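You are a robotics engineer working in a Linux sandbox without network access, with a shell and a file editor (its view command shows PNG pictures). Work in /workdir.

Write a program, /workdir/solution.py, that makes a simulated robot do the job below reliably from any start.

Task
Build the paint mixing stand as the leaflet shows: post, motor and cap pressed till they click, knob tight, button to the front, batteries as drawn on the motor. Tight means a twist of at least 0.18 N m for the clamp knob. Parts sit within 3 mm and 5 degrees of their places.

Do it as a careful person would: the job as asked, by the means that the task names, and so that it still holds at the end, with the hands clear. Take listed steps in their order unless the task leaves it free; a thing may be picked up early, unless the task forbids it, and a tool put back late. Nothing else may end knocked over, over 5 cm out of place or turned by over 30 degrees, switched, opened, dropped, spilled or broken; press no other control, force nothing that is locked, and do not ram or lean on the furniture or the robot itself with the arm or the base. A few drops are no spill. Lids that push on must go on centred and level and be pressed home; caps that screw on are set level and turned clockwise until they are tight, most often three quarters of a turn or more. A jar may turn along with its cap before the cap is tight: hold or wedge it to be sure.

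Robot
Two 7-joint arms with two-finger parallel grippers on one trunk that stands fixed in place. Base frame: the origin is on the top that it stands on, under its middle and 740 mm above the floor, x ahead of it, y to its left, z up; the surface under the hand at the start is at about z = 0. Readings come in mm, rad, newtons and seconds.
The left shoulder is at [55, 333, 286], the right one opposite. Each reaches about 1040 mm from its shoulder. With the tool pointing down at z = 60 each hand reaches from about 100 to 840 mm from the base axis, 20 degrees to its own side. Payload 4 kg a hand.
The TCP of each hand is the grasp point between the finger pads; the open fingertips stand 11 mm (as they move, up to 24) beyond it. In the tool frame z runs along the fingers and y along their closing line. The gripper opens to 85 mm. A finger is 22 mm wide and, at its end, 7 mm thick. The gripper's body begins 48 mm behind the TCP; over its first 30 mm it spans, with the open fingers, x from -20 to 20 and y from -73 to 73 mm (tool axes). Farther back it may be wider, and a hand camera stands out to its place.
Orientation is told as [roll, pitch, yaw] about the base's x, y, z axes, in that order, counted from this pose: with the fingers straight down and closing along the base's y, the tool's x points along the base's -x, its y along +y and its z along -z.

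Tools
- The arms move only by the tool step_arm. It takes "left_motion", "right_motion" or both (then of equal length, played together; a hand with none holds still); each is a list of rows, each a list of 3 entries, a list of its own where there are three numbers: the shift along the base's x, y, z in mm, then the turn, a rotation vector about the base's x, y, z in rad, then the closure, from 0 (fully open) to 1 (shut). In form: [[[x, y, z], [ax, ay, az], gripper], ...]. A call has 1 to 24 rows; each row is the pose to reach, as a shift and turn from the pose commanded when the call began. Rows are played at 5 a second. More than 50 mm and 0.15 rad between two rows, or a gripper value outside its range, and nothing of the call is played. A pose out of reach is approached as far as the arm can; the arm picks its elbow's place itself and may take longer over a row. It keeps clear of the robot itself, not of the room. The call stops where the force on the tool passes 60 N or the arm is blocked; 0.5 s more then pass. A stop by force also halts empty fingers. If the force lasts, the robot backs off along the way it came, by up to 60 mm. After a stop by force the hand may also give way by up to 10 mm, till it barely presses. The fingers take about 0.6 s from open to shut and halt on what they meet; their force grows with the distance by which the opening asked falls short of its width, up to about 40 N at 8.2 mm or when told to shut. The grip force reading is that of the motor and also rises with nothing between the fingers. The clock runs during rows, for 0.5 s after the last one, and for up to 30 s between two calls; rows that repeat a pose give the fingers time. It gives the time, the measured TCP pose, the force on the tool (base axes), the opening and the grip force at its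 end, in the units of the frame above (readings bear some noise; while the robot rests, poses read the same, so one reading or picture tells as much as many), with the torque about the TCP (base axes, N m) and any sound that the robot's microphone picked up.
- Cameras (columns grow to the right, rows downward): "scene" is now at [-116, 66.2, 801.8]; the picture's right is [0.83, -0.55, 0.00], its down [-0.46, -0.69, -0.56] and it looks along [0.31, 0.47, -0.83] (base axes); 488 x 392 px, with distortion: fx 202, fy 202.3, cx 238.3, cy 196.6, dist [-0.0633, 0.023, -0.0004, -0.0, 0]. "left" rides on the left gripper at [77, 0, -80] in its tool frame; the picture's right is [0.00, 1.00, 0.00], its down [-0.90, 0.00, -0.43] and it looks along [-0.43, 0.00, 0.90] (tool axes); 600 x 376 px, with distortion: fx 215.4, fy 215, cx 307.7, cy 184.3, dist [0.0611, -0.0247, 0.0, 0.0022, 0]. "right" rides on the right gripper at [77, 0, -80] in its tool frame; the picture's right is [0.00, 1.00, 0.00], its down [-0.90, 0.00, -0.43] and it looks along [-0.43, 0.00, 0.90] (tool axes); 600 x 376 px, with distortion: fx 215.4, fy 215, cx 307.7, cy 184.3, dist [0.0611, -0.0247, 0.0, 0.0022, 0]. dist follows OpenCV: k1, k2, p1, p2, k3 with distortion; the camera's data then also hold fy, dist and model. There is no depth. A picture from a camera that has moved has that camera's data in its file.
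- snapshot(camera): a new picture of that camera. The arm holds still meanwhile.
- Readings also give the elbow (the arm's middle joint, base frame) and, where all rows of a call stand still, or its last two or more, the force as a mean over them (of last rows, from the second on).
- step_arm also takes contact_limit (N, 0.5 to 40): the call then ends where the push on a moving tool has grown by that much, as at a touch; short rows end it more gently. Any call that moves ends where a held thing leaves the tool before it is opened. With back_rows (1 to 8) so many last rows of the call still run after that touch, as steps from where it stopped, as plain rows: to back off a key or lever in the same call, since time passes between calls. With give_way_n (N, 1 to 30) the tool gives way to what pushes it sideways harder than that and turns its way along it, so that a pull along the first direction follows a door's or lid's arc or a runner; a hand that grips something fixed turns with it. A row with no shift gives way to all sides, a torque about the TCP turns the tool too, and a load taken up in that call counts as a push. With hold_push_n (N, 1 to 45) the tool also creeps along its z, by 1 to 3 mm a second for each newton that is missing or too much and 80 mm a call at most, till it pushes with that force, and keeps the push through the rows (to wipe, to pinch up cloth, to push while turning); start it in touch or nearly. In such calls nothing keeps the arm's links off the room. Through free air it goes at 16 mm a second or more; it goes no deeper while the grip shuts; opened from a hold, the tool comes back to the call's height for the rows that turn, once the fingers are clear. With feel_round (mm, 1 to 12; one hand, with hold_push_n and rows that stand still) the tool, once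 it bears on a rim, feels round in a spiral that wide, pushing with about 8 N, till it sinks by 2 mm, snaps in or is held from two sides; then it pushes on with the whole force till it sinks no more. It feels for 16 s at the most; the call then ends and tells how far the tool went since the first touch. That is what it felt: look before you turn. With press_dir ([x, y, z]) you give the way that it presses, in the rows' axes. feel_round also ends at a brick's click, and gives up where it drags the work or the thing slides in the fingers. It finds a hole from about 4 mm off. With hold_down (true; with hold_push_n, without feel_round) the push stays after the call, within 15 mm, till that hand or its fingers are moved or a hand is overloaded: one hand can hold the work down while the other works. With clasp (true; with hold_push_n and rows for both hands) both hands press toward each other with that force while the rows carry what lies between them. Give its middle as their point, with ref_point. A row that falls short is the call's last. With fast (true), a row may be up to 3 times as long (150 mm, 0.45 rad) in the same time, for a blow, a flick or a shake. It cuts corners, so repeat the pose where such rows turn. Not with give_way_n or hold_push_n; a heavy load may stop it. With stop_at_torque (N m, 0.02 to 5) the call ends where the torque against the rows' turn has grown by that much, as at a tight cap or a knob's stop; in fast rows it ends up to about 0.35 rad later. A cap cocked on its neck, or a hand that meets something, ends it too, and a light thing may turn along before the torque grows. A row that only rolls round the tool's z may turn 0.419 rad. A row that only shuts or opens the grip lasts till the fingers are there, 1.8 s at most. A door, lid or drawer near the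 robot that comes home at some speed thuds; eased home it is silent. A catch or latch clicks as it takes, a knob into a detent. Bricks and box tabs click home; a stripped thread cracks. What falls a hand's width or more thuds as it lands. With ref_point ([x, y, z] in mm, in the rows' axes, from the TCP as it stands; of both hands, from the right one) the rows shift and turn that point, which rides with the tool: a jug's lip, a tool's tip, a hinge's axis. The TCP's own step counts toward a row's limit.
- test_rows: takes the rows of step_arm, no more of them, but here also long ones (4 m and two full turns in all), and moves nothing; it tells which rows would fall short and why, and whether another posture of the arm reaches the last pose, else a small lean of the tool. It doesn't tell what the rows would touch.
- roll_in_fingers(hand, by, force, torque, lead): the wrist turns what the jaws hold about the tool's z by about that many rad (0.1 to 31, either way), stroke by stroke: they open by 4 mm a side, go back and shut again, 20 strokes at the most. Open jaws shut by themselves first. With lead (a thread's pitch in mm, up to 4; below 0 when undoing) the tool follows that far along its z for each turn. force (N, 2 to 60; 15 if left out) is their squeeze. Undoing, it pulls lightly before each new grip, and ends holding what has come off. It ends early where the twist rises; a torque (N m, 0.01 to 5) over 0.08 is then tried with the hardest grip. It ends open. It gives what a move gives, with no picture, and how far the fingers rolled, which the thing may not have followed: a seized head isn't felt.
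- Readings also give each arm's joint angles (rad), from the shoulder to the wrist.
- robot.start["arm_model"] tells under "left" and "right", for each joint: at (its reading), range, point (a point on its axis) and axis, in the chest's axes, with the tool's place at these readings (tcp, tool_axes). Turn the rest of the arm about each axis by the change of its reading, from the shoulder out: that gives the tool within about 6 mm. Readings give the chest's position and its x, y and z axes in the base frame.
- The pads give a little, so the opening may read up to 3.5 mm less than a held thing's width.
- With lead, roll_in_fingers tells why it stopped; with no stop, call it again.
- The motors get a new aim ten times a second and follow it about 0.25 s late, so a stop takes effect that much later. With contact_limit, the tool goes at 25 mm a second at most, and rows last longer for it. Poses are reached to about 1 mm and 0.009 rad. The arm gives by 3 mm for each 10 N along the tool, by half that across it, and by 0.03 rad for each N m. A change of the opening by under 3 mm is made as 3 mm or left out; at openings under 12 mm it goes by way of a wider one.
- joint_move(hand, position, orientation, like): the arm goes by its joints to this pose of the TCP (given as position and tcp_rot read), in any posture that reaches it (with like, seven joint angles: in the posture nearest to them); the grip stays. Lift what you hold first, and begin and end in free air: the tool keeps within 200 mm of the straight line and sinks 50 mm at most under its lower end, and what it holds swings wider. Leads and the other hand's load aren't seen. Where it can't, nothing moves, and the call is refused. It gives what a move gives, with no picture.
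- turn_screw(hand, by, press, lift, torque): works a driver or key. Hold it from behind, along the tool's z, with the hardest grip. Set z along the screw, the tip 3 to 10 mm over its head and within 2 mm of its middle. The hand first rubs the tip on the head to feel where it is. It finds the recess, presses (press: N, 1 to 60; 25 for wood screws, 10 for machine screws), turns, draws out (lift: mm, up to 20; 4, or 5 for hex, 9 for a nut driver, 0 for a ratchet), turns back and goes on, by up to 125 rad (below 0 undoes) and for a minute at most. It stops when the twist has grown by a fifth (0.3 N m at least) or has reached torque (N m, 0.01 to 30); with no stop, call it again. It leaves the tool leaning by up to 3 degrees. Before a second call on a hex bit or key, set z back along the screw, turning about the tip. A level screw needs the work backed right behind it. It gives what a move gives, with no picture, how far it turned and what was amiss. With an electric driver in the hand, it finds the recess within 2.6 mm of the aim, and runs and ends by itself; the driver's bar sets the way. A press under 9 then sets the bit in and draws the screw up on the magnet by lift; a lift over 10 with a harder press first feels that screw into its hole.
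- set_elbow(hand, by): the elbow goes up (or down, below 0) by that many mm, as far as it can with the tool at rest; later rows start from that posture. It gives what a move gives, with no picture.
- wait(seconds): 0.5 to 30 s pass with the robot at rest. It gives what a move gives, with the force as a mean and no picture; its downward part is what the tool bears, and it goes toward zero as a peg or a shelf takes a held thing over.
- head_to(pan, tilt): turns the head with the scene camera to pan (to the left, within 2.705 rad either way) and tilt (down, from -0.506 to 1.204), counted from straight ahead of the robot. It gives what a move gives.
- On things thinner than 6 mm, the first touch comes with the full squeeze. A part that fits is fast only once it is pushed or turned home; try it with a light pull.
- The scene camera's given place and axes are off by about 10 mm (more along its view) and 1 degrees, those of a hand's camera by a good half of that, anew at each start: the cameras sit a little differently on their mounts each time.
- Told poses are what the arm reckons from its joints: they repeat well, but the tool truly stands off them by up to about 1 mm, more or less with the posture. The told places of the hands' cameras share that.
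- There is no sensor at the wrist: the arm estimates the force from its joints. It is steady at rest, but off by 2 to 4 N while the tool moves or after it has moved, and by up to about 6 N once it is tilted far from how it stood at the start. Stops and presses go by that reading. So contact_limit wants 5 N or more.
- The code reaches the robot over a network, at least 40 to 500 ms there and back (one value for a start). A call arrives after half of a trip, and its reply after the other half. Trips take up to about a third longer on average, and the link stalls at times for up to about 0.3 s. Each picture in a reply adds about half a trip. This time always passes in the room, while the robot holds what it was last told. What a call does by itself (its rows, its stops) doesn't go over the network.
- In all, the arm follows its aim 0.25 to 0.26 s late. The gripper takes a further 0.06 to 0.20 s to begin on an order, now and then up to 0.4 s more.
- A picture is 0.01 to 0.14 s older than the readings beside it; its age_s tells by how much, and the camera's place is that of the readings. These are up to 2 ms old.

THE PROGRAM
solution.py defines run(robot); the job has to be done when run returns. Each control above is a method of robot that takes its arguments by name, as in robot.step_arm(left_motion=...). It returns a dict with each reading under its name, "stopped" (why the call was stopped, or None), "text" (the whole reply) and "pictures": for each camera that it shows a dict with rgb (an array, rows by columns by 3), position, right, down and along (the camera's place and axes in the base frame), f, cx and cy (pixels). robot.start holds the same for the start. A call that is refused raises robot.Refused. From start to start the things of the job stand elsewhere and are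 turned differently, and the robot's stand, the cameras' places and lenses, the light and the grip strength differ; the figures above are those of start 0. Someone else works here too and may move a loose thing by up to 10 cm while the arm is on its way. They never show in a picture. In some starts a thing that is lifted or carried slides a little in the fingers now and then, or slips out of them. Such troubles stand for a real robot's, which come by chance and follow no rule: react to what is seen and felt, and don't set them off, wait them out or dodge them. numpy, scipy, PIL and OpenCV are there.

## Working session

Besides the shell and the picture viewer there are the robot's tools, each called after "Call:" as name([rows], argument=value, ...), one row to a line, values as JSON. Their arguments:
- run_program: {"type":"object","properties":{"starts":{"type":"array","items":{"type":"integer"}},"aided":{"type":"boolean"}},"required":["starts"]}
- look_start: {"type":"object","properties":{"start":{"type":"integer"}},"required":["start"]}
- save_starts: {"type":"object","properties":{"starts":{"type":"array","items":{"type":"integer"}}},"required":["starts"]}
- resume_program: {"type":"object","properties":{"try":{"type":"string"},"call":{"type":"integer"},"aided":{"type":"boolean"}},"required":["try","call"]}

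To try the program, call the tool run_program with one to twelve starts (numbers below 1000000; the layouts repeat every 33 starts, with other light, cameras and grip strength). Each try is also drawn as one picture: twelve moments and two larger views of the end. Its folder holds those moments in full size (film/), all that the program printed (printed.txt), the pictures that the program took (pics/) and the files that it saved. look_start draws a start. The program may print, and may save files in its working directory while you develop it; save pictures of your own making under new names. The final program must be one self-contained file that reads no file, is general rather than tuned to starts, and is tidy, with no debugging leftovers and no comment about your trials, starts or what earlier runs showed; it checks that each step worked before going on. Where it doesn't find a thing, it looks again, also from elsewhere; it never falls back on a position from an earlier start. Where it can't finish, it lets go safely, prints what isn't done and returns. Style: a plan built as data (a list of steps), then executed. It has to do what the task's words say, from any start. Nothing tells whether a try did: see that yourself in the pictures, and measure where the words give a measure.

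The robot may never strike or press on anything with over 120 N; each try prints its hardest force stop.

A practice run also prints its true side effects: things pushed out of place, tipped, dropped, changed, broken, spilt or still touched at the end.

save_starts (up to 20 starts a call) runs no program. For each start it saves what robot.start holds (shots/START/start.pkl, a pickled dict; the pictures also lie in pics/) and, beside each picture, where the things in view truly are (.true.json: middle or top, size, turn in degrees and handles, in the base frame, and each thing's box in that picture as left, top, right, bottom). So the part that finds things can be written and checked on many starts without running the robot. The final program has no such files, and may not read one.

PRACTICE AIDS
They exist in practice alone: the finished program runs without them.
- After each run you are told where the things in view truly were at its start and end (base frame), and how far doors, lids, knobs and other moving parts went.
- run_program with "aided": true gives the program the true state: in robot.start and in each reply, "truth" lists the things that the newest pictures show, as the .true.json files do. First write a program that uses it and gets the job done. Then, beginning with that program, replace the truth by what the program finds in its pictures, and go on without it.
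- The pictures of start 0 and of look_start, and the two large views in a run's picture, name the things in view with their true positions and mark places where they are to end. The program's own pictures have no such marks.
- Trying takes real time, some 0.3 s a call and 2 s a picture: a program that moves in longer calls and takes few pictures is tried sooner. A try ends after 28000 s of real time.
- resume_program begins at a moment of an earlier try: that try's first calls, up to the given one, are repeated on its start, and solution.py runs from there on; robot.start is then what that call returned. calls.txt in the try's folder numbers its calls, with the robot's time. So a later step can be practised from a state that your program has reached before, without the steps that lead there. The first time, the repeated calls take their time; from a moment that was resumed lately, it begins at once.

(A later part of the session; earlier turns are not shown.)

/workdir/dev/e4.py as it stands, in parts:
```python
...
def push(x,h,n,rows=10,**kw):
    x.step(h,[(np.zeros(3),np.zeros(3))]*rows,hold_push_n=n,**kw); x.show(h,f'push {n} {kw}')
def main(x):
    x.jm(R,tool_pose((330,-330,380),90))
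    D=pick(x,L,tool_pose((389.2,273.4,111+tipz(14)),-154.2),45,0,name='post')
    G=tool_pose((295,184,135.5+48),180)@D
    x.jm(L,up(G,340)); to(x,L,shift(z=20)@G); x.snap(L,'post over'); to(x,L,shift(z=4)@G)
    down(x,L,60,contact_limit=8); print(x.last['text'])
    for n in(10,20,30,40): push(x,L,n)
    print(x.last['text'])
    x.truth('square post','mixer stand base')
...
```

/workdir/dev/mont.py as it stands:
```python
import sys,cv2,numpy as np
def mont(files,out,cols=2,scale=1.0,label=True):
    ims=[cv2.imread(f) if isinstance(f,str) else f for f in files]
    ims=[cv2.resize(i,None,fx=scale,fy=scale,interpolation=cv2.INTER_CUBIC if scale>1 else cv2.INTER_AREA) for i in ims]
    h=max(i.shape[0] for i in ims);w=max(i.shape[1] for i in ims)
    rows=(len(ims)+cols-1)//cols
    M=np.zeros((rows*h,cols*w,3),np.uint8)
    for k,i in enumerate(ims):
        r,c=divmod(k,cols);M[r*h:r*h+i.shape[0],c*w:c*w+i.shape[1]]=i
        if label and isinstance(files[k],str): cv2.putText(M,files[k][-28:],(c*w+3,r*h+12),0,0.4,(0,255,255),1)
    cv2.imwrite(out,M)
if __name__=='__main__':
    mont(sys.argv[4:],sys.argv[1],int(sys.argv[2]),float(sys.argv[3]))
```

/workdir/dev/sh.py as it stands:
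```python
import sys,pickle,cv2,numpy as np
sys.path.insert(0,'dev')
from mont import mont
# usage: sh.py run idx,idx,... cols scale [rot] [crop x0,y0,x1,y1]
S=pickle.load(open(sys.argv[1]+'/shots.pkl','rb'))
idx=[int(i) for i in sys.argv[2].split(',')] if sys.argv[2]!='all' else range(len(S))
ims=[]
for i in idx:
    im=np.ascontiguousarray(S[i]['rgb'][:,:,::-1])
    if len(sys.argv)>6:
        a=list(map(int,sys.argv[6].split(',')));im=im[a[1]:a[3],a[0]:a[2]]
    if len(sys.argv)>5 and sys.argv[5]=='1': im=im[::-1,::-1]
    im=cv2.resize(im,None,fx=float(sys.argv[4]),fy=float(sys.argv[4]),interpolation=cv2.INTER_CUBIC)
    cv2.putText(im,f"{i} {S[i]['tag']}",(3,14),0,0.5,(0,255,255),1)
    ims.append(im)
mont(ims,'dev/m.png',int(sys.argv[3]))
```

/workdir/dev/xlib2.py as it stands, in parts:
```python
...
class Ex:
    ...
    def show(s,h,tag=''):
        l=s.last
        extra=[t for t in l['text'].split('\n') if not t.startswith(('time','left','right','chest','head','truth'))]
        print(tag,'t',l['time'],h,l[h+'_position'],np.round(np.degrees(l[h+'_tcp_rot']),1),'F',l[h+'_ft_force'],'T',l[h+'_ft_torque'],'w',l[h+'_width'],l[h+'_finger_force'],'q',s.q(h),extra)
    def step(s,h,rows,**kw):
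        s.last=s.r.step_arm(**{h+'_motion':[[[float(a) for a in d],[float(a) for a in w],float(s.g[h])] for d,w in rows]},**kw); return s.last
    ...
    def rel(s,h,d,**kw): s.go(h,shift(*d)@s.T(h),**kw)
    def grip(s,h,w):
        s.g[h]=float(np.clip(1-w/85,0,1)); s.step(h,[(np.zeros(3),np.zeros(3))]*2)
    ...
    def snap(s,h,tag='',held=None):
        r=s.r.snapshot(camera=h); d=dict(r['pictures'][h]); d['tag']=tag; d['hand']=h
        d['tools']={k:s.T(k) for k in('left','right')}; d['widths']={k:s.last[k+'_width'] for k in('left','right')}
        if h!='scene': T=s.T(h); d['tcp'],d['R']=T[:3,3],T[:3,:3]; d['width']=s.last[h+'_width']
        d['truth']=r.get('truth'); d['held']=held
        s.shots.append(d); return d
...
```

View /workdir/runs/008_start1/film.png

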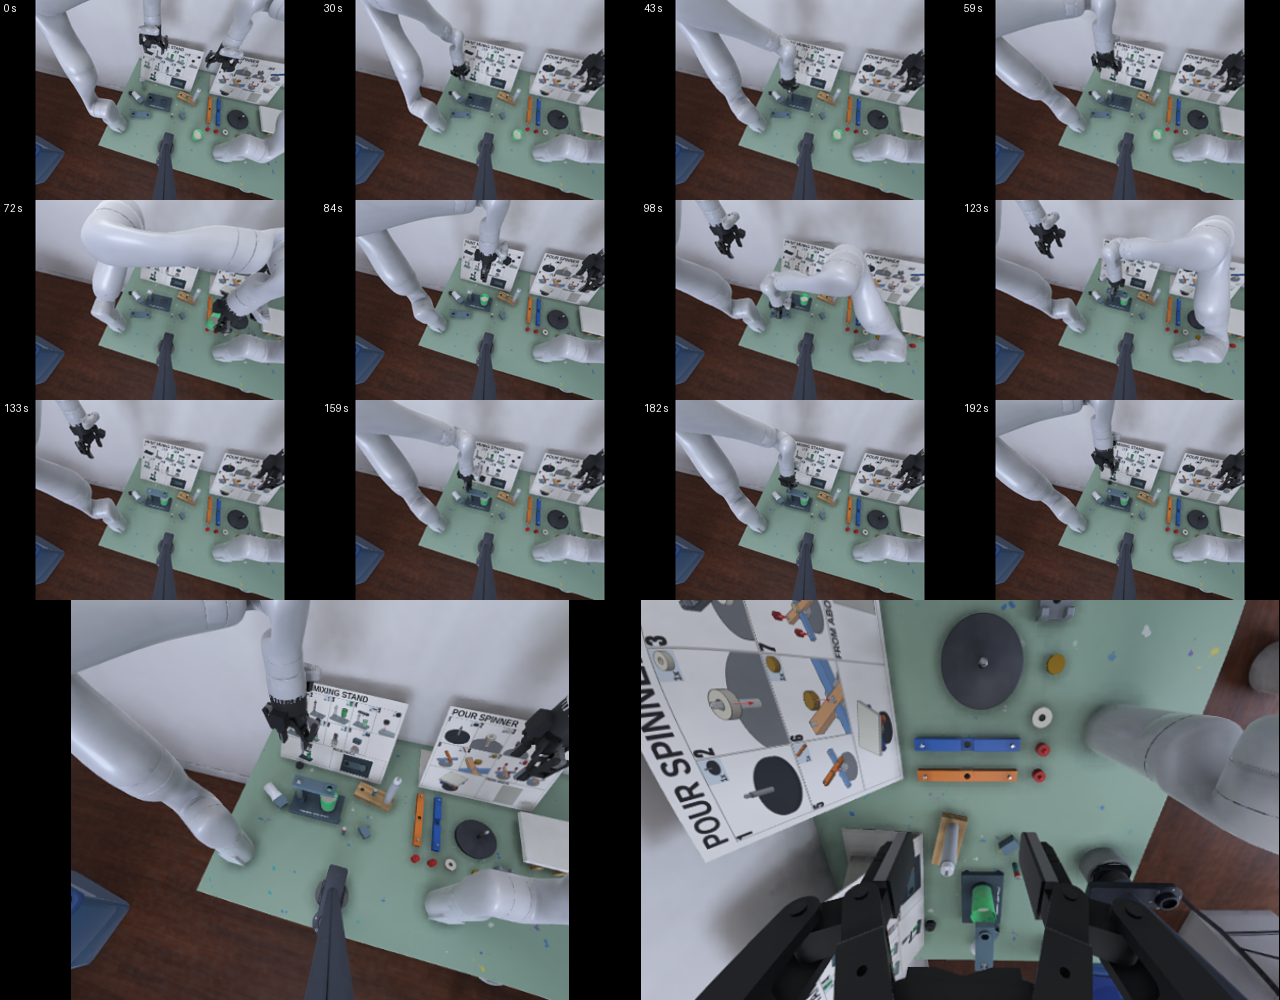

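```bash
cd /workdir && tail -22 runs/008_start1/calls.txt; python3 dev/sh.py runs/008_start1 all 3 1 1
```

```text
56 134.3 s step_arm
57 142.0 s joint_move
58 144.0 s step_arm
59 146.4 s step_arm
60 148.1 s step_arm
61 148.4 s snapshot
62 150.9 s step_arm
63 155.7 s joint_move
64 157.4 s step_arm
65 157.7 s snapshot
66 158.9 s step_arm
67 160.4 s step_arm
68 160.7 s snapshot
69 181.7 s roll_in_fingers
70 182.1 s snapshot
71 184.5 s roll_in_fingers
72 184.8 s snapshot
73 187.3 s roll_in_fingers
74 187.7 s snapshot
75 189.4 s step_arm
76 191.2 s step_arm
77 191.6 s snapshot
```

View /workdir/dev/m.png

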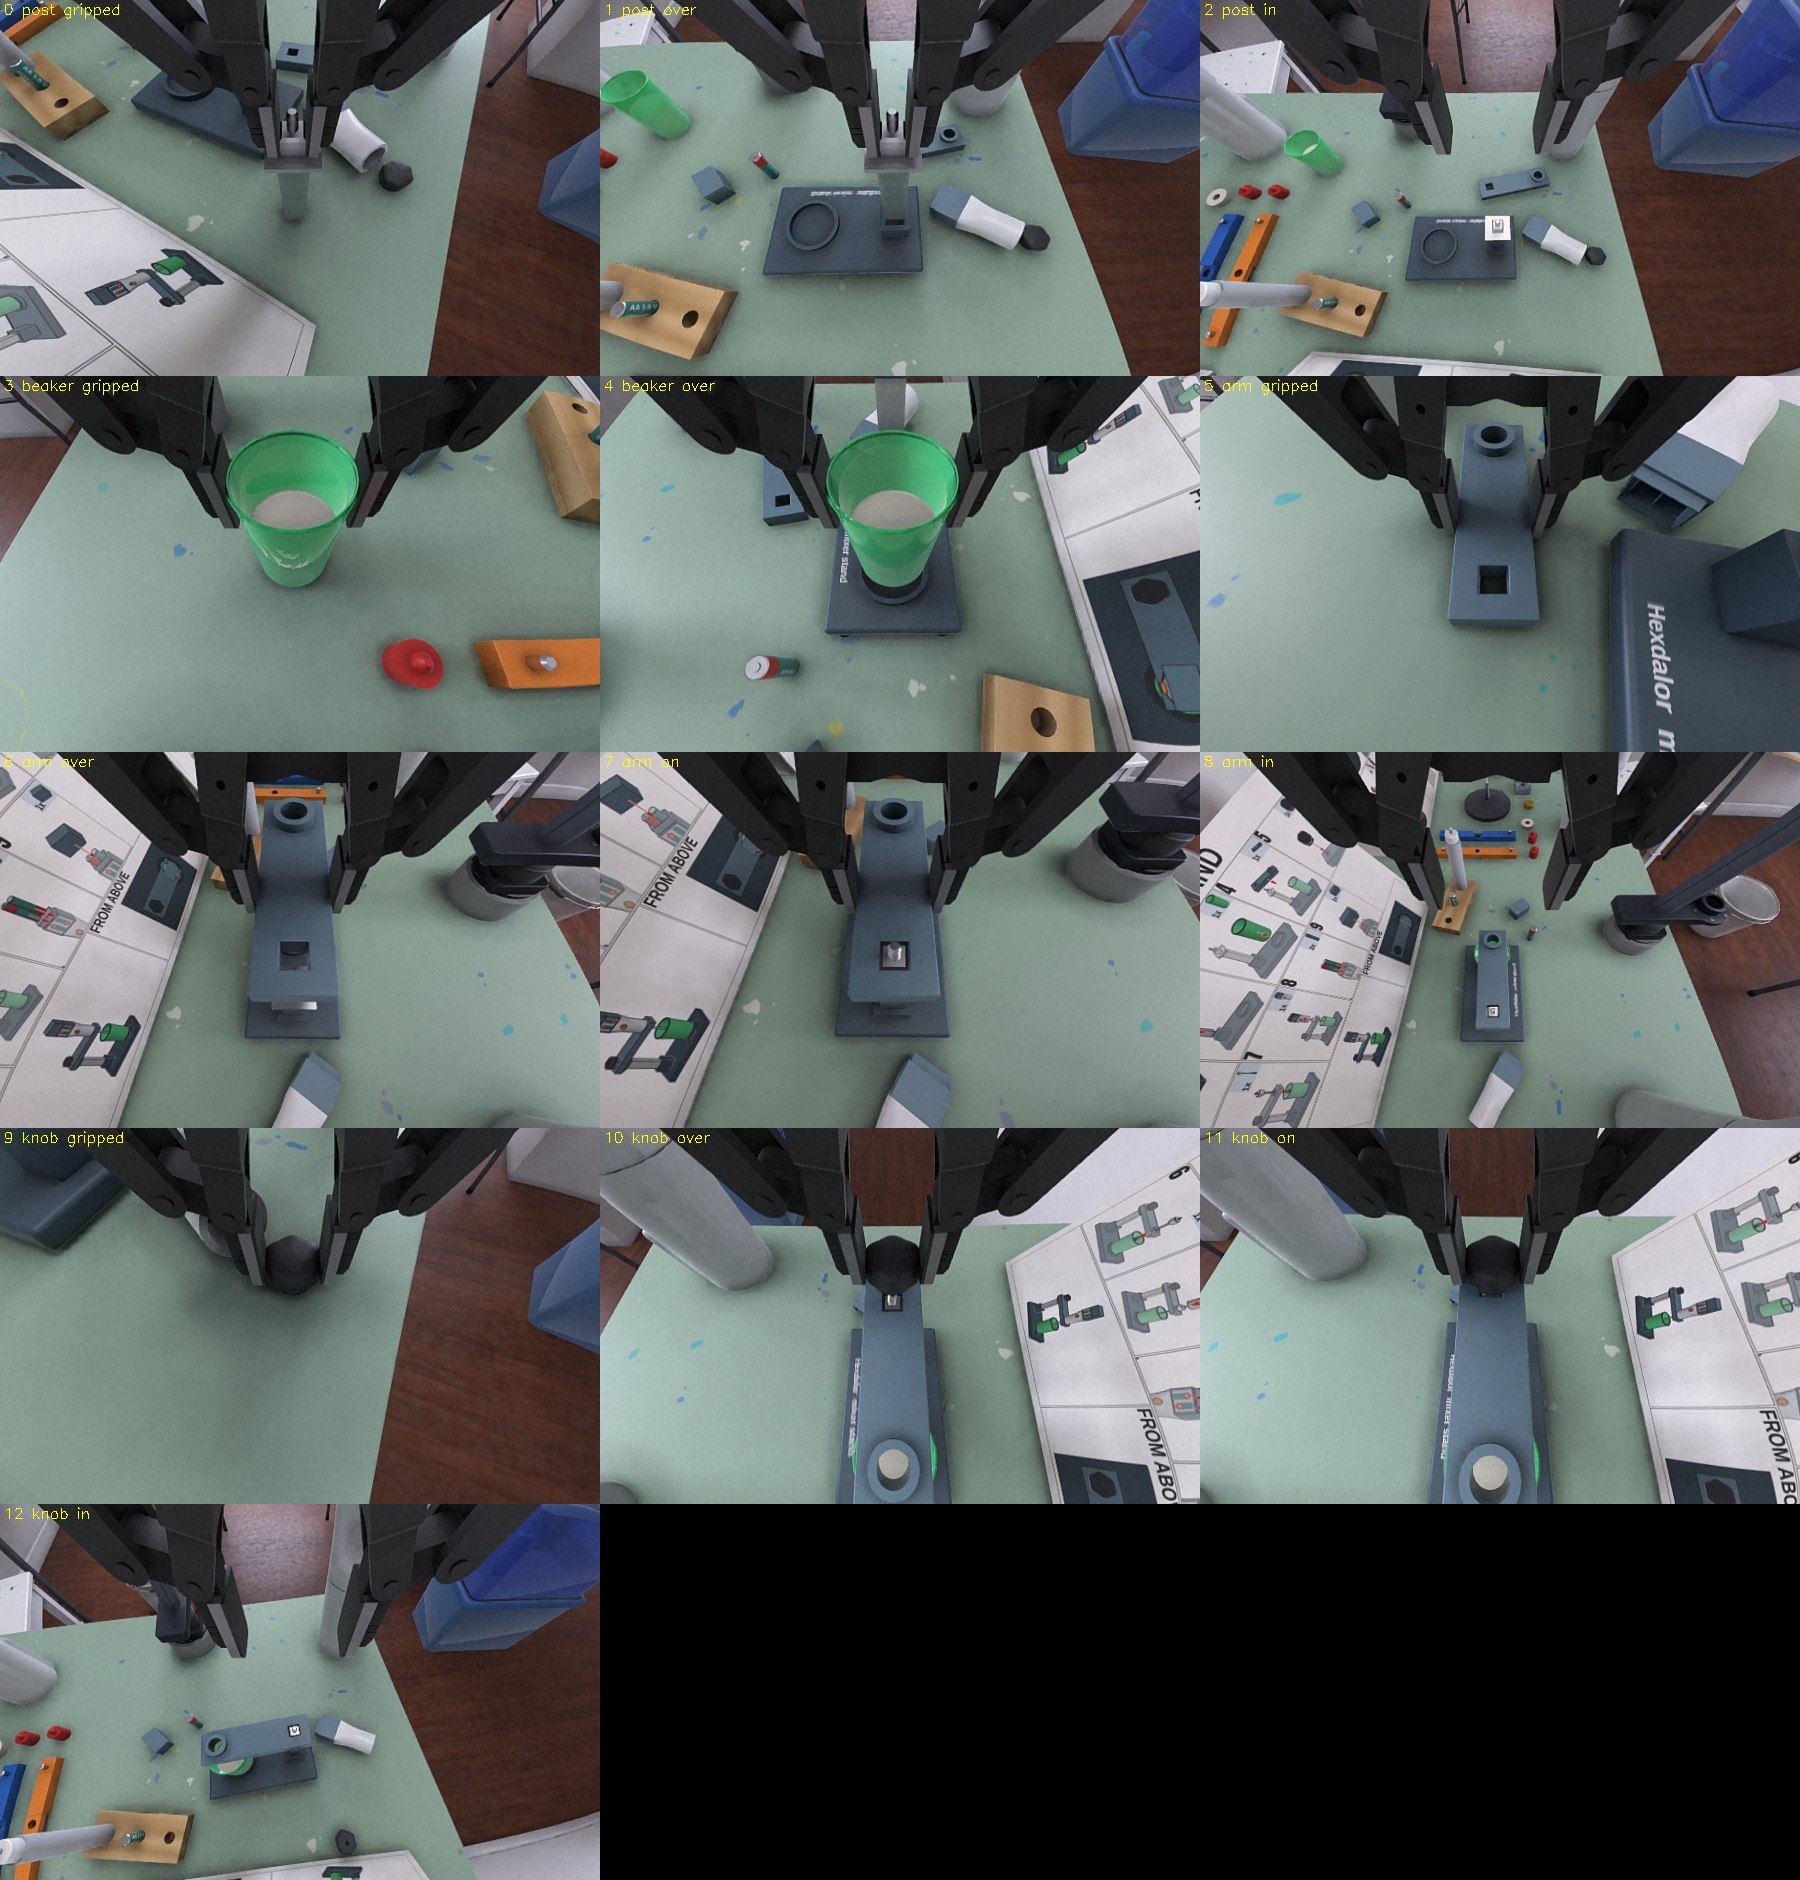

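```bash
cd /workdir && python3 - <<'E'
s=open('dev/e4.py').read()
open('dev/ehead.py','w').write(s[:s.index('def main')]+'''def spin(x,h,a,n=None,rate=0.2,**kw):
    k=max(1,int(abs(a)/rate+.99))
    x.step(h,[(np.zeros(3),np.array([0,0,a*(i+1)/k])) for i in range(k)],**({'hold_push_n':n} if n else {}),**kw); x.show(h,f'spin {a} {n} {kw}')
''')
E
cat > dev/e5.py <<'E'
def main(x):
    x.g[L]=1.
    x.show(L,'start')
    push(x,L,6); push(x,L,6)
    spin(x,L,1.0,6); spin(x,L,1.0,6); spin(x,L,1.0,6)
    for k in range(5): spin(x,L,-1.0,6,stop_at_torque=0.25)
    x.snap(L,'turned')
    x.rel(L,(0,0,4),contact_limit=6); x.show(L,'pull')
    r=x.r.snapshot(camera=L); print(r.get('truth')); print(r['text'])
E
cat src/a_geom.py src/c_view.py src/e_kin.py dev/xlib2.py dev/ehead.py dev/e5.py > solution.py
```

```text
(no output)
```

Call:
resume_program(try="008_start1", call=67, aided=true)

```text
start 1: the program ran to its end; ended at 189 s after 13 calls; force stops 0; side effects: ms knob is still touched; picture: runs/009_start1/film.png
truly, at the start (base frame, mm): green mixing beaker middle [119.0, -166.0, 39.0], turned -75.0 degrees; mixer arm middle [168.0, 220.0, 10.0], turned 103.0 degrees; long whisk middle [369.0, -117.0, 101.0], turned -103.0 degrees; red-tipped battery middle [213.0, 9.0, 25.0], turned -68.0 degrees; red-tipped battery middle [381.0, -67.0, 31.0], turned -103.0 degrees; square post middle [389.0, 273.0, 68.0], turned -64.0 degrees; clamp knob middle [313.0, 354.0, 10.0], turned -98.0 degrees; mixer motor middle [287.0, 283.0, 19.0], turned -33.0 degrees; battery cap middle [233.0, -60.0, 12.0], turned 40.0 degrees; whisk holder middle [379.0, -71.0, 74.0], turned -103.0 degrees; mixer leaflet middle [554.0, 115.0, 133.0], turned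 -94.0 degrees; orange spinner arm middle [335.0, -240.0, 13.0], turned 0.0 degrees; blue spinner arm middle [335.0, -305.0, 13.0], turned 0.0 degrees; mixer stand base middle [295.0, 124.0, 24.0], turned -90.0 degrees; spinner leaflet middle [569.0, -440.0, 133.0], turned -90.0 degrees; canvas peg middle [185.0, -240.0, 15.0], turned -90.0 degrees
truly, at the end (base frame, mm): green mixing beaker middle [296.0, 85.0, 57.0], turned -75.0 degrees; mixer arm middle [295.0, 134.0, 136.0], turned -90.0 degrees; long whisk middle [369.0, -117.0, 101.0], turned -103.0 degrees; red-tipped battery middle [213.0, 9.0, 25.0], turned -68.0 degrees; red-tipped battery middle [381.0, -67.0, 31.0], turned -103.0 degrees; square post middle [295.0, 185.0, 86.0], turned -90.0 degrees; clamp knob middle [295.0, 185.0, 157.0], turned -130.0 degrees; mixer motor middle [284.0, 281.0, 19.0], turned -34.0 degrees; battery cap middle [233.0, -60.0, 12.0], turned 40.0 degrees; mixer stand base middle [295.0, 124.0, 24.0], turned -90.0 degrees; mixer leaflet middle [554.0, 115.0, 133.0], turned -94.0 degrees; whisk holder middle [379.0, -71.0, 74.0], turned -103.0 degrees; blue spinner arm middle [335.0, -305.0, 13.0], turned 0.0 degrees; orange spinner arm middle [335.0, -240.0, 13.0], turned 0.0 degrees; spinner base middle [310.0, -440.0, 40.0], turned -90.0 degrees; spinner leaflet middle [569.0, -440.0, 133.0], turned -90.0 degrees
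 45.7 q [ 0.11  0.17 -0.49  2.21  0.1   0.8   2.9 ] []
pull t 188.3 left [295.9, 184.9, 170.8] [ -0.3   0.5 -23.9] F [0.6, 3.5, -5.7] T [-0.32, 0.08, 0.2] w 29.2 45.8 q [ 0.11  0.17 -0.49  2.21  0.1   0.8   2.9 ] []
[{'name': 'green mixing beaker', 'centre': [296.0, 85.0, 57.0], 'size': [59.0, 58.0, 78.0], 'yaw': -75.0, 'tilt': 0, 'foot_top_z': [18.0, 96.0]}, {'name': 'mixer arm', 'centre': [295.0, 134.0, 136.0], 'size': [141.0, 42.0, 20.0], 'yaw': -90.0, 'tilt': 3, 'foot_top_z': [122.0, 151.0]}, {'name': 'long whisk', 'centre': [369.0, -117.0, 101.0], 'size': [23.0, 23.0, 142.0], 'yaw': -103.0, 'tilt': 0, 'foot_top_z': [30.0, 172.0]}, {'name': 'red-tipped battery', 'centre': [213.0, 9.0, 25.0], 'size': [14.0, 14.0, 50.0], 'yaw': -68.0, 'tilt': 0, 'foot_top_z': [0.0, 50.0]}, {'name': 'red-tipped battery', 'centre': [381.0, -67.0, 31.0], 'size': [14.0, 14.0, 50.0], 'yaw': -103.0, 'tilt': 180, 'foot_top_z': [6.0, 56.0]}, {'name': 'square post', 'centre': [295.0, 185.0, 86.0], 'size': [32.0, 32.0, 136.0], 'yaw': -90.0, 'tilt': 0, 'foot_top_z': [18.0, 154.0]}, {'name': 'clamp knob', 'centre': [295.0, 185.0, 157.0], 'size': [30.0, 30.0, 19.0], 'yaw': -130.0, 'tilt': 0, 'foot_top_z': [148.0, 167.0]}, {'name': 'mixer motor', 'centre': [284.0, 281.0, 19.0], 'size': [42.0, 38.0, 102.0], 'yaw': -34.0, 'tilt': 99, 'foot_top_z': [-8.0, 45.0]}, {'name': 'battery cap', 'centre': [233.0, -60.0, 12.0], 'size': [42.0, 26.0, 24.0], 'yaw': 40.0, 'tilt': 0, 'foot_top_z': [0.0, 25.0]}, {'name': 'mixer stand base', 'centre': [295.0, 124.0, 24.0], 'size': [185.0, 112.0, 48.0], 'yaw': -90.0, 'tilt': 0, 'foot_top_z': [0.0, 48.0]}, {'name': 'mixer leaflet', 'centre': [554.0, 115.0, 133.0], 'size': [420.0, 193.0, 265.0], 'yaw': -94.0, 'tilt': 0, 'foot_top_z': [0.0, 265.0]}, {'name': 'whisk holder',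 'centre': [379.0, -71.0, 74.0], 'size': [140.0, 60.0, 148.0], 'yaw': -103.0, 'tilt': 0, 'foot_top_z': [0.0, 148.0]}, {'name': 'blue spinner arm', 'centre': [335.0, -305.0, 13.0], 'size': [208.0, 24.0, 26.0], 'yaw': 0.0, 'tilt': 0, 'foot_top_z': [0.0, 26.0]}, {'name': 'orange spinner arm', 'centre': [335.0, -240.0, 13.0], 'size': [208.0, 24.0, 26.0], 'yaw': 0.0, 'tilt': 0, 'foot_top_z': [0.0, 26.0]}, {'name': 'spinner base', 'centre': [310.0, -440.0, 40.0], 'size': [140.0, 140.0, 81.0], 'yaw': -90.0, 'tilt': 0, 'foot_top_z': [0.0, 81.0]}, {'name': 'spinner leaflet', 'centre': [569.0, -440.0, 133.0], 'size': [420.0, 193.0, 265.0], 'yaw': -90.0, 'tilt': 0, 'foot_top_z': [0.0, 265.0]}]
taken
```

```bash
cd /workdir && cut -c1-420 runs/009_start1/printed.txt | head -14
```

```text
start t 160.4 left [295.3, 183.7, 183.9] [-0.3  0.3 90.6] F [-0.3, -0.2, 0.5] T [-0.01, -0.02, 0.17] w 30.4 45.2 q [ 0.47  0.1  -0.09  2.21  0.01  0.83  1.  ] ["stopped in row 1 (left hand): the force on the tool changed by as much as was asked; the commanded pose now lies on the row's line, as far along as the tool got"]
push 6 {} t 163.2 left [294.9, 183.6, 179.0] [ 0.   0.3 90.6] F [-3.8, -1.3, -0.4] T [-0.01, -0.03, 0.18] w 30.4 45.4 q [ 0.47  0.11 -0.09  2.21  0.01  0.81  1.  ] []
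push 6 {} t 166.1 left [295.0, 183.5, 179.0] [ 0.   0.3 90.6] F [-5.0, -0.5, 5.9] T [0.03, 0.01, 0.18] w 30.4 45.7 q [ 0.47  0.11 -0.09  2.21  0.01  0.81  1.  ] []
spin 1.0 6 {} t 168.4 left [297.0, 184.2, 177.1] [ -0.3   0.6 146.5] F [0.0, -0.3, 4.3] T [0.06, -0.11, -0.34] w 30.1 46.1 q [0.55 0.12 0.   2.22 0.01 0.8  0.03] []
spin 1.0 6 {} t 170.7 left [295.5, 185.7, 174.4] [  -0.6    0.5 -156.4] F [-0.3, 4.7, 6.0] T [0.17, -0.16, -0.62] w 30.1 45.4 q [ 0.65  0.12  0.09  2.22  0.    0.8  -0.96] []
spin 1.0 6 {} t 173.1 left [295.0, 184.4, 172.0] [ -0.4   0.5 -99. ] F [-2.5, 1.3, 2.9] T [0.04, -0.05, -0.45] w 29.5 45.8 q [ 0.73  0.13  0.2   2.22 -0.03  0.8  -1.93] []
spin -1.0 6 {'stop_at_torque': 0.25} t 175.4 left [294.3, 184.9, 171.8] [  -0.7    0.2 -154.6] F [-4.8, 0.8, 5.6] T [0.08, -0.04, 0.02] w 29.5 45.8 q [ 0.62  0.13  0.07  2.23  0.    0.8  -1.  ] []
spin -1.0 6 {'stop_at_torque': 0.25} t 178.9 left [294.2, 185.8, 171.7] [ -0.3   0.1 147.9] F [-5.9, 2.4, 2.9] T [0.22, -0.11, 0.22] w 29.5 46.1 q [ 0.5   0.13 -0.06  2.23  0.02  0.78 -0.01] []
spin -1.0 6 {'stop_at_torque': 0.25} t 181.5 left [294.7, 186.1, 171.2] [-0.2  0.1 90.8] F [-2.4, 5.1, 5.0] T [0.37, 0.02, 0.19] w 29.5 45.7 q [ 0.38  0.13 -0.18  2.23  0.04  0.78  0.97] []
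spin -1.0 6 {'stop_at_torque': 0.25} t 183.8 left [295.6, 185.9, 171.4] [-0.2  0.3 33.4] F [-4.6, 5.1, 9.0] T [-0.02, -0.16, 0.11] w 29.2 45.5 q [ 0.24  0.14 -0.33  2.22  0.06  0.79  1.95] []
spin -1.0 6 {'stop_at_torque': 0.25} t 186.7 left [295.9, 184.9, 170.8] [ -0.2   0.6 -23.8] F [-1.6, 4.4, 5.7] T [-0.27, 0.16, 0.21] w 29.2 45.7 q [ 0.11  0.17 -0.49  2.21  0.1   0.8   2.9 ] []
pull t 188.3 left [295.9, 184.9, 170.8] [ -0.3   0.5 -23.9] F [0.6, 3.5, -5.7] T [-0.32, 0.08, 0.2] w 29.2 45.8 q [ 0.11  0.17 -0.49  2.21  0.1   0.8   2.9 ] []
[{'name': 'green mixing beaker', 'centre': [296.0, 85.0, 57.0], 'size': [59.0, 58.0, 78.0], 'yaw': -75.0, 'tilt': 0, 'foot_top_z': [18.0, 96.0]}, {'name': 'mixer arm', 'centre': [295.0, 134.0, 136.0], 'size': [141.0, 42.0, 20.0], 'yaw': -90.0, 'tilt': 3, 'foot_top_z': [122.0, 151.0]}, {'name': 'long whisk', 'centre': [369.0, -117.0, 101.0], 'size': [23.0, 23.0, 142.0], 'yaw': -103.0, 'tilt': 0, 'foot_top_z': [30.0, 1
taken
```

```bash
cd /workdir && cat > dev/e5.py <<'E'
def tr(x,h,*names):
    r=x.r.snapshot(camera=h)
    for t in r.get('truth') or []:
        if t['name'] in names: print('   TRUE',t)
def main(x):
    x.g[L]=1.
    push(x,L,5,rows=15); tr(x,L,'clamp knob')
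    spin(x,L,-1.8,4,rate=0.4,stop_at_torque=0.25); tr(x,L,'clamp knob')
    for k in range(8):
        x.last=x.r.roll_in_fingers(hand=L,by=8,force=20,torque=0.26,lead=1.0); x.show(L,'roll')
        tr(x,L,'clamp knob','mixer stand base','mixer arm')
        if x.last['stopped']: break
    x.snap(L,'turned')
E
cat src/a_geom.py src/c_view.py src/e_kin.py dev/xlib2.py dev/ehead.py dev/e5.py > solution.py
```

```text
(no output)
```

Call:
resume_program(try="008_start1", call=67, aided=true)

```text
start 1: the program ran to its end; ended at 364 s after 15 calls; force stops 0; side effects: none; picture: runs/010_start1/film.png
truly, at the start (base frame, mm): green mixing beaker middle [119.0, -166.0, 39.0], turned -75.0 degrees; mixer arm middle [168.0, 220.0, 10.0], turned 103.0 degrees; long whisk middle [369.0, -117.0, 101.0], turned -103.0 degrees; red-tipped battery middle [213.0, 9.0, 25.0], turned -68.0 degrees; red-tipped battery middle [381.0, -67.0, 31.0], turned -103.0 degrees; square post middle [389.0, 273.0, 68.0], turned -64.0 degrees; clamp knob middle [313.0, 354.0, 10.0], turned -98.0 degrees; mixer motor middle [287.0, 283.0, 19.0], turned -33.0 degrees; battery cap middle [233.0, -60.0, 12.0], turned 40.0 degrees; whisk holder middle [379.0, -71.0, 74.0], turned -103.0 degrees; mixer leaflet middle [554.0, 115.0, 133.0], turned -94.0 degrees; orange spinner arm middle [335.0, -240.0, 13.0], turned 0.0 degrees; blue spinner arm middle [335.0, -305.0, 13.0], turned 0.0 degrees; mixer stand base middle [295.0, 124.0, 24.0], turned -90.0 degrees; spinner leaflet middle [569.0, -440.0, 133.0], turned -90.0 degrees; canvas peg middle [185.0, -240.0, 15.0], turned -90.0 degrees
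truly, at the end (base frame, mm): green mixing beaker middle [296.0, 85.0, 57.0], turned -75.0 degrees; mixer arm middle [295.0, 135.0, 138.0], turned -91.0 degrees; long whisk middle [369.0, -117.0, 101.0], turned -103.0 degrees; red-tipped battery middle [213.0, 9.0, 25.0], turned -68.0 degrees; red-tipped battery middle [381.0, -67.0, 31.0], turned -103.0 degrees; square post middle [295.0, 185.0, 86.0], turned -90.0 degrees; clamp knob middle [295.0, 185.0, 152.0], turned 146.0 degrees; mixer motor middle [284.0, 281.0, 19.0], turned -34.0 degrees; battery cap middle [233.0, -60.0, 12.0], turned 40.0 degrees; mixer stand base middle [295.0, 125.0, 24.0], turned -90.0 degrees; mixer leaflet middle [554.0, 115.0, 133.0], turned -94.0 degrees; whisk holder middle [379.0, -71.0, 74.0], turned -103.0 degrees; blue spinner arm middle [335.0, -305.0, 13.0], turned 0.0 degrees; orange spinner arm middle [335.0, -240.0, 13.0], turned 0.0 degrees; spinner base middle [310.0, -440.0, 40.0], turned -90.0 degrees; spinner leaflet middle [569.0, -440.0, 133.0], turned -90.0 degrees
 0.02  0.81 -0.04] ['fingers rolled: 7.994', 'strokes: 4']
   TRUE {'name': 'mixer arm', 'centre': [295.0, 134.0, 136.0], 'size': [141.0, 42.0, 20.0], 'yaw': -90.0, 'tilt': 3, 'foot_top_z': [122.0, 151.0]}
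   TRUE {'name': 'clamp knob', 'centre': [295.0, 185.0, 155.0], 'size': [30.0, 30.0, 19.0], 'yaw': -149.0, 'tilt': 0, 'foot_top_z': [146.0, 165.0]}
   TRUE {'name': 'mixer stand base', 'centre': [295.0, 125.0, 24.0], 'size': [185.0, 112.0, 48.0], 'yaw': -90.0, 'tilt': 0, 'foot_top_z': [0.0, 48.0]}
roll t 299.1 left [295.0, 185.4, 173.9] [ 0.3  0.7 51.2] F [-1.4, 0.0, -1.2] T [-0.07, -0.13, 0.05] w 45.2 0.1 q [-0.47  0.36 -1.24  2.19  0.43  0.88  1.2 ] ['fingers rolled: 7.994', 'strokes: 4']
   TRUE {'name': 'mixer arm', 'centre': [295.0, 134.0, 136.0], 'size': [141.0, 42.0, 20.0], 'yaw': -90.0, 'tilt': 3, 'foot_top_z': [122.0, 151.0]}
   TRUE {'name': 'clamp knob', 'centre': [295.0, 185.0, 154.0], 'size': [30.0, 30.0, 19.0], 'yaw': 113.0, 'tilt': 0, 'foot_top_z': [144.0, 163.0]}
   TRUE {'name': 'mixer stand base', 'centre': [295.0, 125.0, 24.0], 'size': [185.0, 112.0, 48.0], 'yaw': -90.0, 'tilt': 0, 'foot_top_z': [0.0, 48.0]}
roll t 334.7 left [295.6, 185.1, 172.1] [ -0.5   0.3 -47. ] F [-1.7, -1.8, -1.6] T [0.18, -0.25, -0.03] w 45.2 0.1 q [-0.51  0.75 -1.64  2.19  0.81  1.17  2.41] ['fingers rolled: 7.994', 'strokes: 4']
   TRUE {'name': 'mixer arm', 'centre': [295.0, 135.0, 138.0], 'size': [141.0, 42.0, 20.0], 'yaw': -90.0, 'tilt': 1, 'foot_top_z': [126.0, 149.0]}
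   TRUE {'name': 'clamp knob', 'centre': [295.0, 185.0, 153.0], 'size': [30.0, 30.0, 19.0], 'yaw': 15.0, 'tilt': 0, 'foot_top_z': [143.0, 162.0]}
   TRUE {'name': 'mixer stand base', 'centre': [295.0, 125.0, 24.0], 'size': [185.0, 112.0, 48.0], 'yaw': -90.0, 'tilt': 0, 'foot_top_z': [0.0, 48.0]}
roll t 363.0 left [295.2, 185.6, 171.3] [ -0.9   0.6 -36.6] F [-0.5, 0.2, -1.4] T [0.03, -0.04, 0.04] w 45.2 0.0 q [-0.52  0.71 -1.61  2.19  0.78  1.13  2.28] ['fingers rolled: 3.351', 'strokes: 3', 'stopped: the twist at the wrist rose to the torque asked for']
   TRUE {'name': 'mixer arm', 'centre': [295.0, 135.0, 138.0], 'size': [141.0, 42.0, 20.0], 'yaw': -91.0, 'tilt': 0, 'foot_top_z': [128.0, 149.0]}
   TRUE {'name': 'clamp knob', 'centre': [295.0, 185.0, 152.0], 'size': [30.0, 30.0, 19.0], 'yaw': 146.0, 'tilt': 0, 'foot_top_z': [142.0, 162.0]}
   TRUE {'name': 'mixer stand base', 'centre': [295.0, 125.0, 24.0], 'size': [185.0, 112.0, 48.0], 'yaw': -90.0, 'tilt': 0, 'foot_top_z': [0.0, 48.0]}
```

```bash
cd /workdir && cut -c1-420 runs/010_start1/printed.txt | head -40
```

```text
push 5 {} t 164.2 left [295.0, 183.6, 179.0] [-0.1  0.3 90.6] F [-3.3, -1.1, 3.7] T [-0.03, 0.1, 0.15] w 30.4 45.4 q [ 0.47  0.11 -0.09  2.21  0.01  0.81  1.  ] []
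   TRUE {'name': 'clamp knob', 'centre': [295.0, 185.0, 158.0], 'size': [30.0, 30.0, 19.0], 'yaw': 151.0, 'tilt': 0, 'foot_top_z': [148.0, 167.0]}
spin -1.8 4 {'stop_at_torque': 0.25} t 169.3 left [293.3, 185.8, 178.8] [ -0.1   0.8 -12.6] F [-5.3, 4.9, 4.6] T [0.07, 0.19, 0.18] w 30.4 45.7 q [ 0.27  0.13 -0.3   2.2   0.04  0.83  2.76] []
   TRUE {'name': 'clamp knob', 'centre': [295.0, 185.0, 158.0], 'size': [30.0, 30.0, 19.0], 'yaw': 48.0, 'tilt': 0, 'foot_top_z': [148.0, 167.0]}
roll t 215.1 left [295.0, 185.4, 176.9] [ 0.6  0.3 69. ] F [-0.1, 0.2, -1.9] T [-0.13, 0.06, 0.14] w 45.2 0.0 q [ 0.26  0.14 -0.31  2.2   0.05  0.82  1.33] ['fingers rolled: 7.994', 'strokes: 4']
   TRUE {'name': 'mixer arm', 'centre': [295.0, 134.0, 136.0], 'size': [141.0, 42.0, 20.0], 'yaw': -90.0, 'tilt': 3, 'foot_top_z': [122.0, 151.0]}
   TRUE {'name': 'clamp knob', 'centre': [295.0, 185.0, 156.0], 'size': [30.0, 30.0, 19.0], 'yaw': -50.0, 'tilt': 0, 'foot_top_z': [147.0, 166.0]}
   TRUE {'name': 'mixer stand base', 'centre': [295.0, 125.0, 24.0], 'size': [185.0, 112.0, 48.0], 'yaw': -90.0, 'tilt': 0, 'foot_top_z': [0.0, 48.0]}
roll t 261.4 left [294.8, 185.7, 175.5] [  0.7  -0.3 149.9] F [-1.4, -1.2, -2.3] T [0.19, -0.26, 0.07] w 45.2 0.1 q [ 0.34  0.13 -0.21  2.21  0.02  0.81 -0.04] ['fingers rolled: 7.994', 'strokes: 4']
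   TRUE {'name': 'mixer arm', 'centre': [295.0, 134.0, 136.0], 'size': [141.0, 42.0, 20.0], 'yaw': -90.0, 'tilt': 3, 'foot_top_z': [122.0, 151.0]}
   TRUE {'name': 'clamp knob', 'centre': [295.0, 185.0, 155.0], 'size': [30.0, 30.0, 19.0], 'yaw': -149.0, 'tilt': 0, 'foot_top_z': [146.0, 165.0]}
   TRUE {'name': 'mixer stand base', 'centre': [295.0, 125.0, 24.0], 'size': [185.0, 112.0, 48.0], 'yaw': -90.0, 'tilt': 0, 'foot_top_z': [0.0, 48.0]}
roll t 299.1 left [295.0, 185.4, 173.9] [ 0.3  0.7 51.2] F [-1.4, 0.0, -1.2] T [-0.07, -0.13, 0.05] w 45.2 0.1 q [-0.47  0.36 -1.24  2.19  0.43  0.88  1.2 ] ['fingers rolled: 7.994', 'strokes: 4']
   TRUE {'name': 'mixer arm', 'centre': [295.0, 134.0, 136.0], 'size': [141.0, 42.0, 20.0], 'yaw': -90.0, 'tilt': 3, 'foot_top_z': [122.0, 151.0]}
   TRUE {'name': 'clamp knob', 'centre': [295.0, 185.0, 154.0], 'size': [30.0, 30.0, 19.0], 'yaw': 113.0, 'tilt': 0, 'foot_top_z': [144.0, 163.0]}
   TRUE {'name': 'mixer stand base', 'centre': [295.0, 125.0, 24.0], 'size': [185.0, 112.0, 48.0], 'yaw': -90.0, 'tilt': 0, 'foot_top_z': [0.0, 48.0]}
roll t 334.7 left [295.6, 185.1, 172.1] [ -0.5   0.3 -47. ] F [-1.7, -1.8, -1.6] T [0.18, -0.25, -0.03] w 45.2 0.1 q [-0.51  0.75 -1.64  2.19  0.81  1.17  2.41] ['fingers rolled: 7.994', 'strokes: 4']
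   TRUE {'name': 'mixer arm', 'centre': [295.0, 135.0, 138.0], 'size': [141.0, 42.0, 20.0], 'yaw': -90.0, 'tilt': 1, 'foot_top_z': [126.0, 149.0]}
   TRUE {'name': 'clamp knob', 'centre': [295.0, 185.0, 153.0], 'size': [30.0, 30.0, 19.0], 'yaw': 15.0, 'tilt': 0, 'foot_top_z': [143.0, 162.0]}
   TRUE {'name': 'mixer stand base', 'centre': [295.0, 125.0, 24.0], 'size': [185.0, 112.0, 48.0], 'yaw': -90.0, 'tilt': 0, 'foot_top_z': [0.0, 48.0]}
roll t 363.0 left [295.2, 185.6, 171.3] [ -0.9   0.6 -36.6] F [-0.5, 0.2, -1.4] T [0.03, -0.04, 0.04] w 45.2 0.0 q [-0.52  0.71 -1.61  2.19  0.78  1.13  2.28] ['fingers rolled: 3.351', 'strokes: 3', 'stopped: the twist at the wrist rose to the torque asked for']
   TRUE {'name': 'mixer arm', 'centre': [295.0, 135.0, 138.0], 'size': [141.0, 42.0, 20.0], 'yaw': -91.0, 'tilt': 0, 'foot_top_z': [128.0, 149.0]}
   TRUE {'name': 'clamp knob', 'centre': [295.0, 185.0, 152.0], 'size': [30.0, 30.0, 19.0], 'yaw': 146.0, 'tilt': 0, 'foot_top_z': [142.0, 162.0]}
   TRUE {'name': 'mixer stand base', 'centre': [295.0, 125.0, 24.0], 'size': [185.0, 112.0, 48.0], 'yaw': -90.0, 'tilt': 0, 'foot_top_z': [0.0, 48.0]}
```

```bash
cd /workdir; cat runs/010_start1/calls.txt | tail -6; cat > dev/e5.py <<'E'
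def tr(x,h,*names):
    r=x.r.snapshot(camera=h)
    for t in r.get('truth') or []:
        if t['name'] in names: print('   TRUE',t['name'],t['centre'],t['yaw'],t['tilt'],t['foot_top_z'],{k:v for k,v in t.items() if k not in('name','centre','size','yaw','tilt','foot_top_z')})
def main(x):
    x.g[L]=1-45/85
    spin(x,L,1.5,rate=0.4); spin(x,L,-0.2)
    x.grip(L,0); x.show(L,'grip')
    for k in range(4):
        spin(x,L,-0.5,rate=0.05,stop_at_torque=0.3); tr(x,L,'clamp knob','mixer stand base')
        x.grip(L,36); x.show(L,'open'); x.grip(L,0); x.show(L,'grip')
    for k in range(16):
        spin(x,L,-0.05)
        if k%4==3: tr(x,L,'clamp knob','mixer stand base')
E
cat src/a_geom.py src/c_view.py src/e_kin.py dev/xlib2.py dev/ehead.py dev/e5.py > solution.py
```

```text
77 299.5 s snapshot
78 334.7 s roll_in_fingers
79 335.0 s snapshot
80 363.0 s roll_in_fingers
81 363.4 s snapshot
82 364.0 s snapshot
```

Call:
resume_program(try="010_start1", call=80, aided=true)

```text
start 1: the program ran to its end; ended at 405 s after 39 calls; force stops 0; side effects: ms knob is still touched; picture: runs/011_start1/film.png
truly, at the start (base frame, mm): green mixing beaker middle [119.0, -166.0, 39.0], turned -75.0 degrees; mixer arm middle [168.0, 220.0, 10.0], turned 103.0 degrees; long whisk middle [369.0, -117.0, 101.0], turned -103.0 degrees; red-tipped battery middle [213.0, 9.0, 25.0], turned -68.0 degrees; red-tipped battery middle [381.0, -67.0, 31.0], turned -103.0 degrees; square post middle [389.0, 273.0, 68.0], turned -64.0 degrees; clamp knob middle [313.0, 354.0, 10.0], turned -98.0 degrees; mixer motor middle [287.0, 283.0, 19.0], turned -33.0 degrees; battery cap middle [233.0, -60.0, 12.0], turned 40.0 degrees; whisk holder middle [379.0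, -71.0, 74.0], turned -103.0 degrees; mixer leaflet middle [554.0, 115.0, 133.0], turned -94.0 degrees; orange spinner arm middle [335.0, -240.0, 13.0], turned 0.0 degrees; blue spinner arm middle [335.0, -305.0, 13.0], turned 0.0 degrees; mixer stand base middle [295.0, 124.0, 24.0], turned -90.0 degrees; spinner leaflet middle [569.0, -440.0, 133.0], turned -90.0 degrees; canvas peg middle [185.0, -240.0, 15.0], turned -90.0 degrees
truly, at the end (base frame, mm): green mixing beaker middle [296.0, 85.0, 57.0], turned -75.0 degrees; mixer arm middle [295.0, 135.0, 138.0], turned -91.0 degrees; long whisk middle [369.0, -117.0, 101.0], turned -103.0 degrees; red-tipped battery middle [213.0, 9.0, 25.0], turned -68.0 degrees; red-tipped battery middle [381.0, -67.0, 31.0], turned -103.0 degrees; square post middle [295.0, 185.0, 86.0], turned -90.0 degrees; clamp knob middle [295.0, 185.0, 152.0], turned 124.0 degrees; mixer motor middle [284.0, 281.0, 19.0], turned -34.0 degrees; battery cap middle [233.0, -60.0, 12.0], turned 40.0 degrees; mixer stand base middle [295.0, 125.0, 24.0], turned -90.0 degrees; mixer leaflet middle [554.0, 115.0, 133.0], turned -94.0 degrees; whisk holder middle [379.0, -71.0, 74.0], turned -103.0 degrees; blue spinner arm middle [335.0, -305.0, 13.0], turned 0.0 degrees; orange spinner arm middle [335.0, -240.0, 13.0], turned 0.0 degrees; spinner base middle [310.0, -440.0, 40.0], turned -90.0 degrees; spinner leaflet middle [569.0, -440.0, 133.0], turned -90.0 degrees
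n -0.05 None {} t 391.9 left [295.7, 186.1, 171.9] [-0.4  0.7 23. ] F [-0.7, -2.0, -0.8] T [0.01, -0.2, 0.64] w 29.5 45.7 q [-0.1   0.19 -0.71  2.21  0.15  0.8   2.03] []
spin -0.05 None {} t 393.0 left [295.7, 186.0, 171.9] [-0.3  0.7 20.1] F [-0.4, -2.1, -0.3] T [-0.07, -0.26, 0.7] w 29.5 46.4 q [-0.1   0.19 -0.72  2.21  0.16  0.8   2.07] []
spin -0.05 None {} t 394.0 left [295.6, 185.9, 171.9] [-0.3  0.6 17.4] F [0.7, -1.2, -0.5] T [0.15, -0.41, 0.83] w 29.5 46.0 q [-0.11  0.19 -0.73  2.21  0.16  0.8   2.12] []
spin -0.05 None {} t 395.0 left [295.5, 185.9, 171.9] [-0.3  0.6 14.3] F [-1.6, -2.6, -0.8] T [0.15, -0.2, 0.71] w 30.1 45.2 q [-0.12  0.19 -0.74  2.21  0.17  0.8   2.16] []
   TRUE clamp knob [295.0, 185.0, 152.0] 125.0 0 [142.0, 161.0] {}
   TRUE mixer stand base [295.0, 125.0, 24.0] -90.0 0 [0.0, 48.0] {}
spin -0.05 None {} t 396.5 left [295.9, 185.9, 171.6] [-0.6  0.7 11.5] F [-0.1, -2.0, -1.1] T [0.04, -0.08, 0.69] w 30.1 45.7 q [-0.13  0.2  -0.75  2.21  0.16  0.8   2.22] []
spin -0.05 None {} t 397.5 left [294.9, 185.5, 171.6] [-0.6  0.7  8. ] F [-0.3, -2.8, -1.6] T [0.35, -0.19, 0.56] w 30.4 45.8 q [-0.14  0.2  -0.76  2.21  0.17  0.8   2.27] []
spin -0.05 None {} t 398.5 left [295.0, 185.5, 171.6] [-0.6  0.7  5.2] F [-0.7, -2.3, -1.6] T [0.21, -0.18, 0.5] w 30.4 45.8 q [-0.15  0.2  -0.77  2.2   0.17  0.8   2.31] []
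spin -0.05 None {} t 399.7 left [295.2, 185.5, 171.6] [-0.5  0.8  2.4] F [-1.1, -2.6, -1.6] T [0.29, -0.16, 0.48] w 30.4 45.5 q [-0.15  0.21 -0.78  2.2   0.18  0.81  2.36] []
   TRUE clamp knob [295.0, 185.0, 152.0] 125.0 0 [142.0, 161.0] {}
   TRUE mixer stand base [295.0, 125.0, 24.0] -90.0 0 [0.0, 48.0] {}
spin -0.05 None {} t 401.2 left [295.1, 185.5, 171.6] [-0.5  0.5 -0.7] F [-1.4, -3.1, -2.5] T [0.42, -0.12, 0.46] w 30.1 46.0 q [-0.16  0.21 -0.79  2.2   0.19  0.8   2.4 ] []
spin -0.05 None {} t 402.3 left [295.2, 185.4, 171.7] [-0.4  0.6 -3.5] F [-0.8, -3.1, -2.2] T [0.38, -0.01, 0.41] w 30.1 45.6 q [-0.17  0.21 -0.81  2.2   0.19  0.81  2.44] []
spin -0.05 None {} t 403.3 left [295.3, 185.3, 171.7] [-0.4  0.6 -6.8] F [-0.5, -2.1, -1.6] T [0.23, 0.03, 0.31] w 29.5 45.7 q [-0.18  0.21 -0.82  2.2   0.2   0.81  2.49] []
spin -0.05 None {} t 404.4 left [295.3, 185.3, 171.7] [-0.4  0.6 -9.2] F [-1.0, -1.9, -0.9] T [0.27, -0.07, 0.53] w 29.5 45.4 q [-0.18  0.21 -0.83  2.2   0.2   0.81  2.53] []
   TRUE clamp knob [295.0, 185.0, 152.0] 124.0 0 [142.0, 161.0] {}
   TRUE mixer stand base [295.0, 125.0, 24.0] -90.0 0 [0.0, 48.0] {}
```

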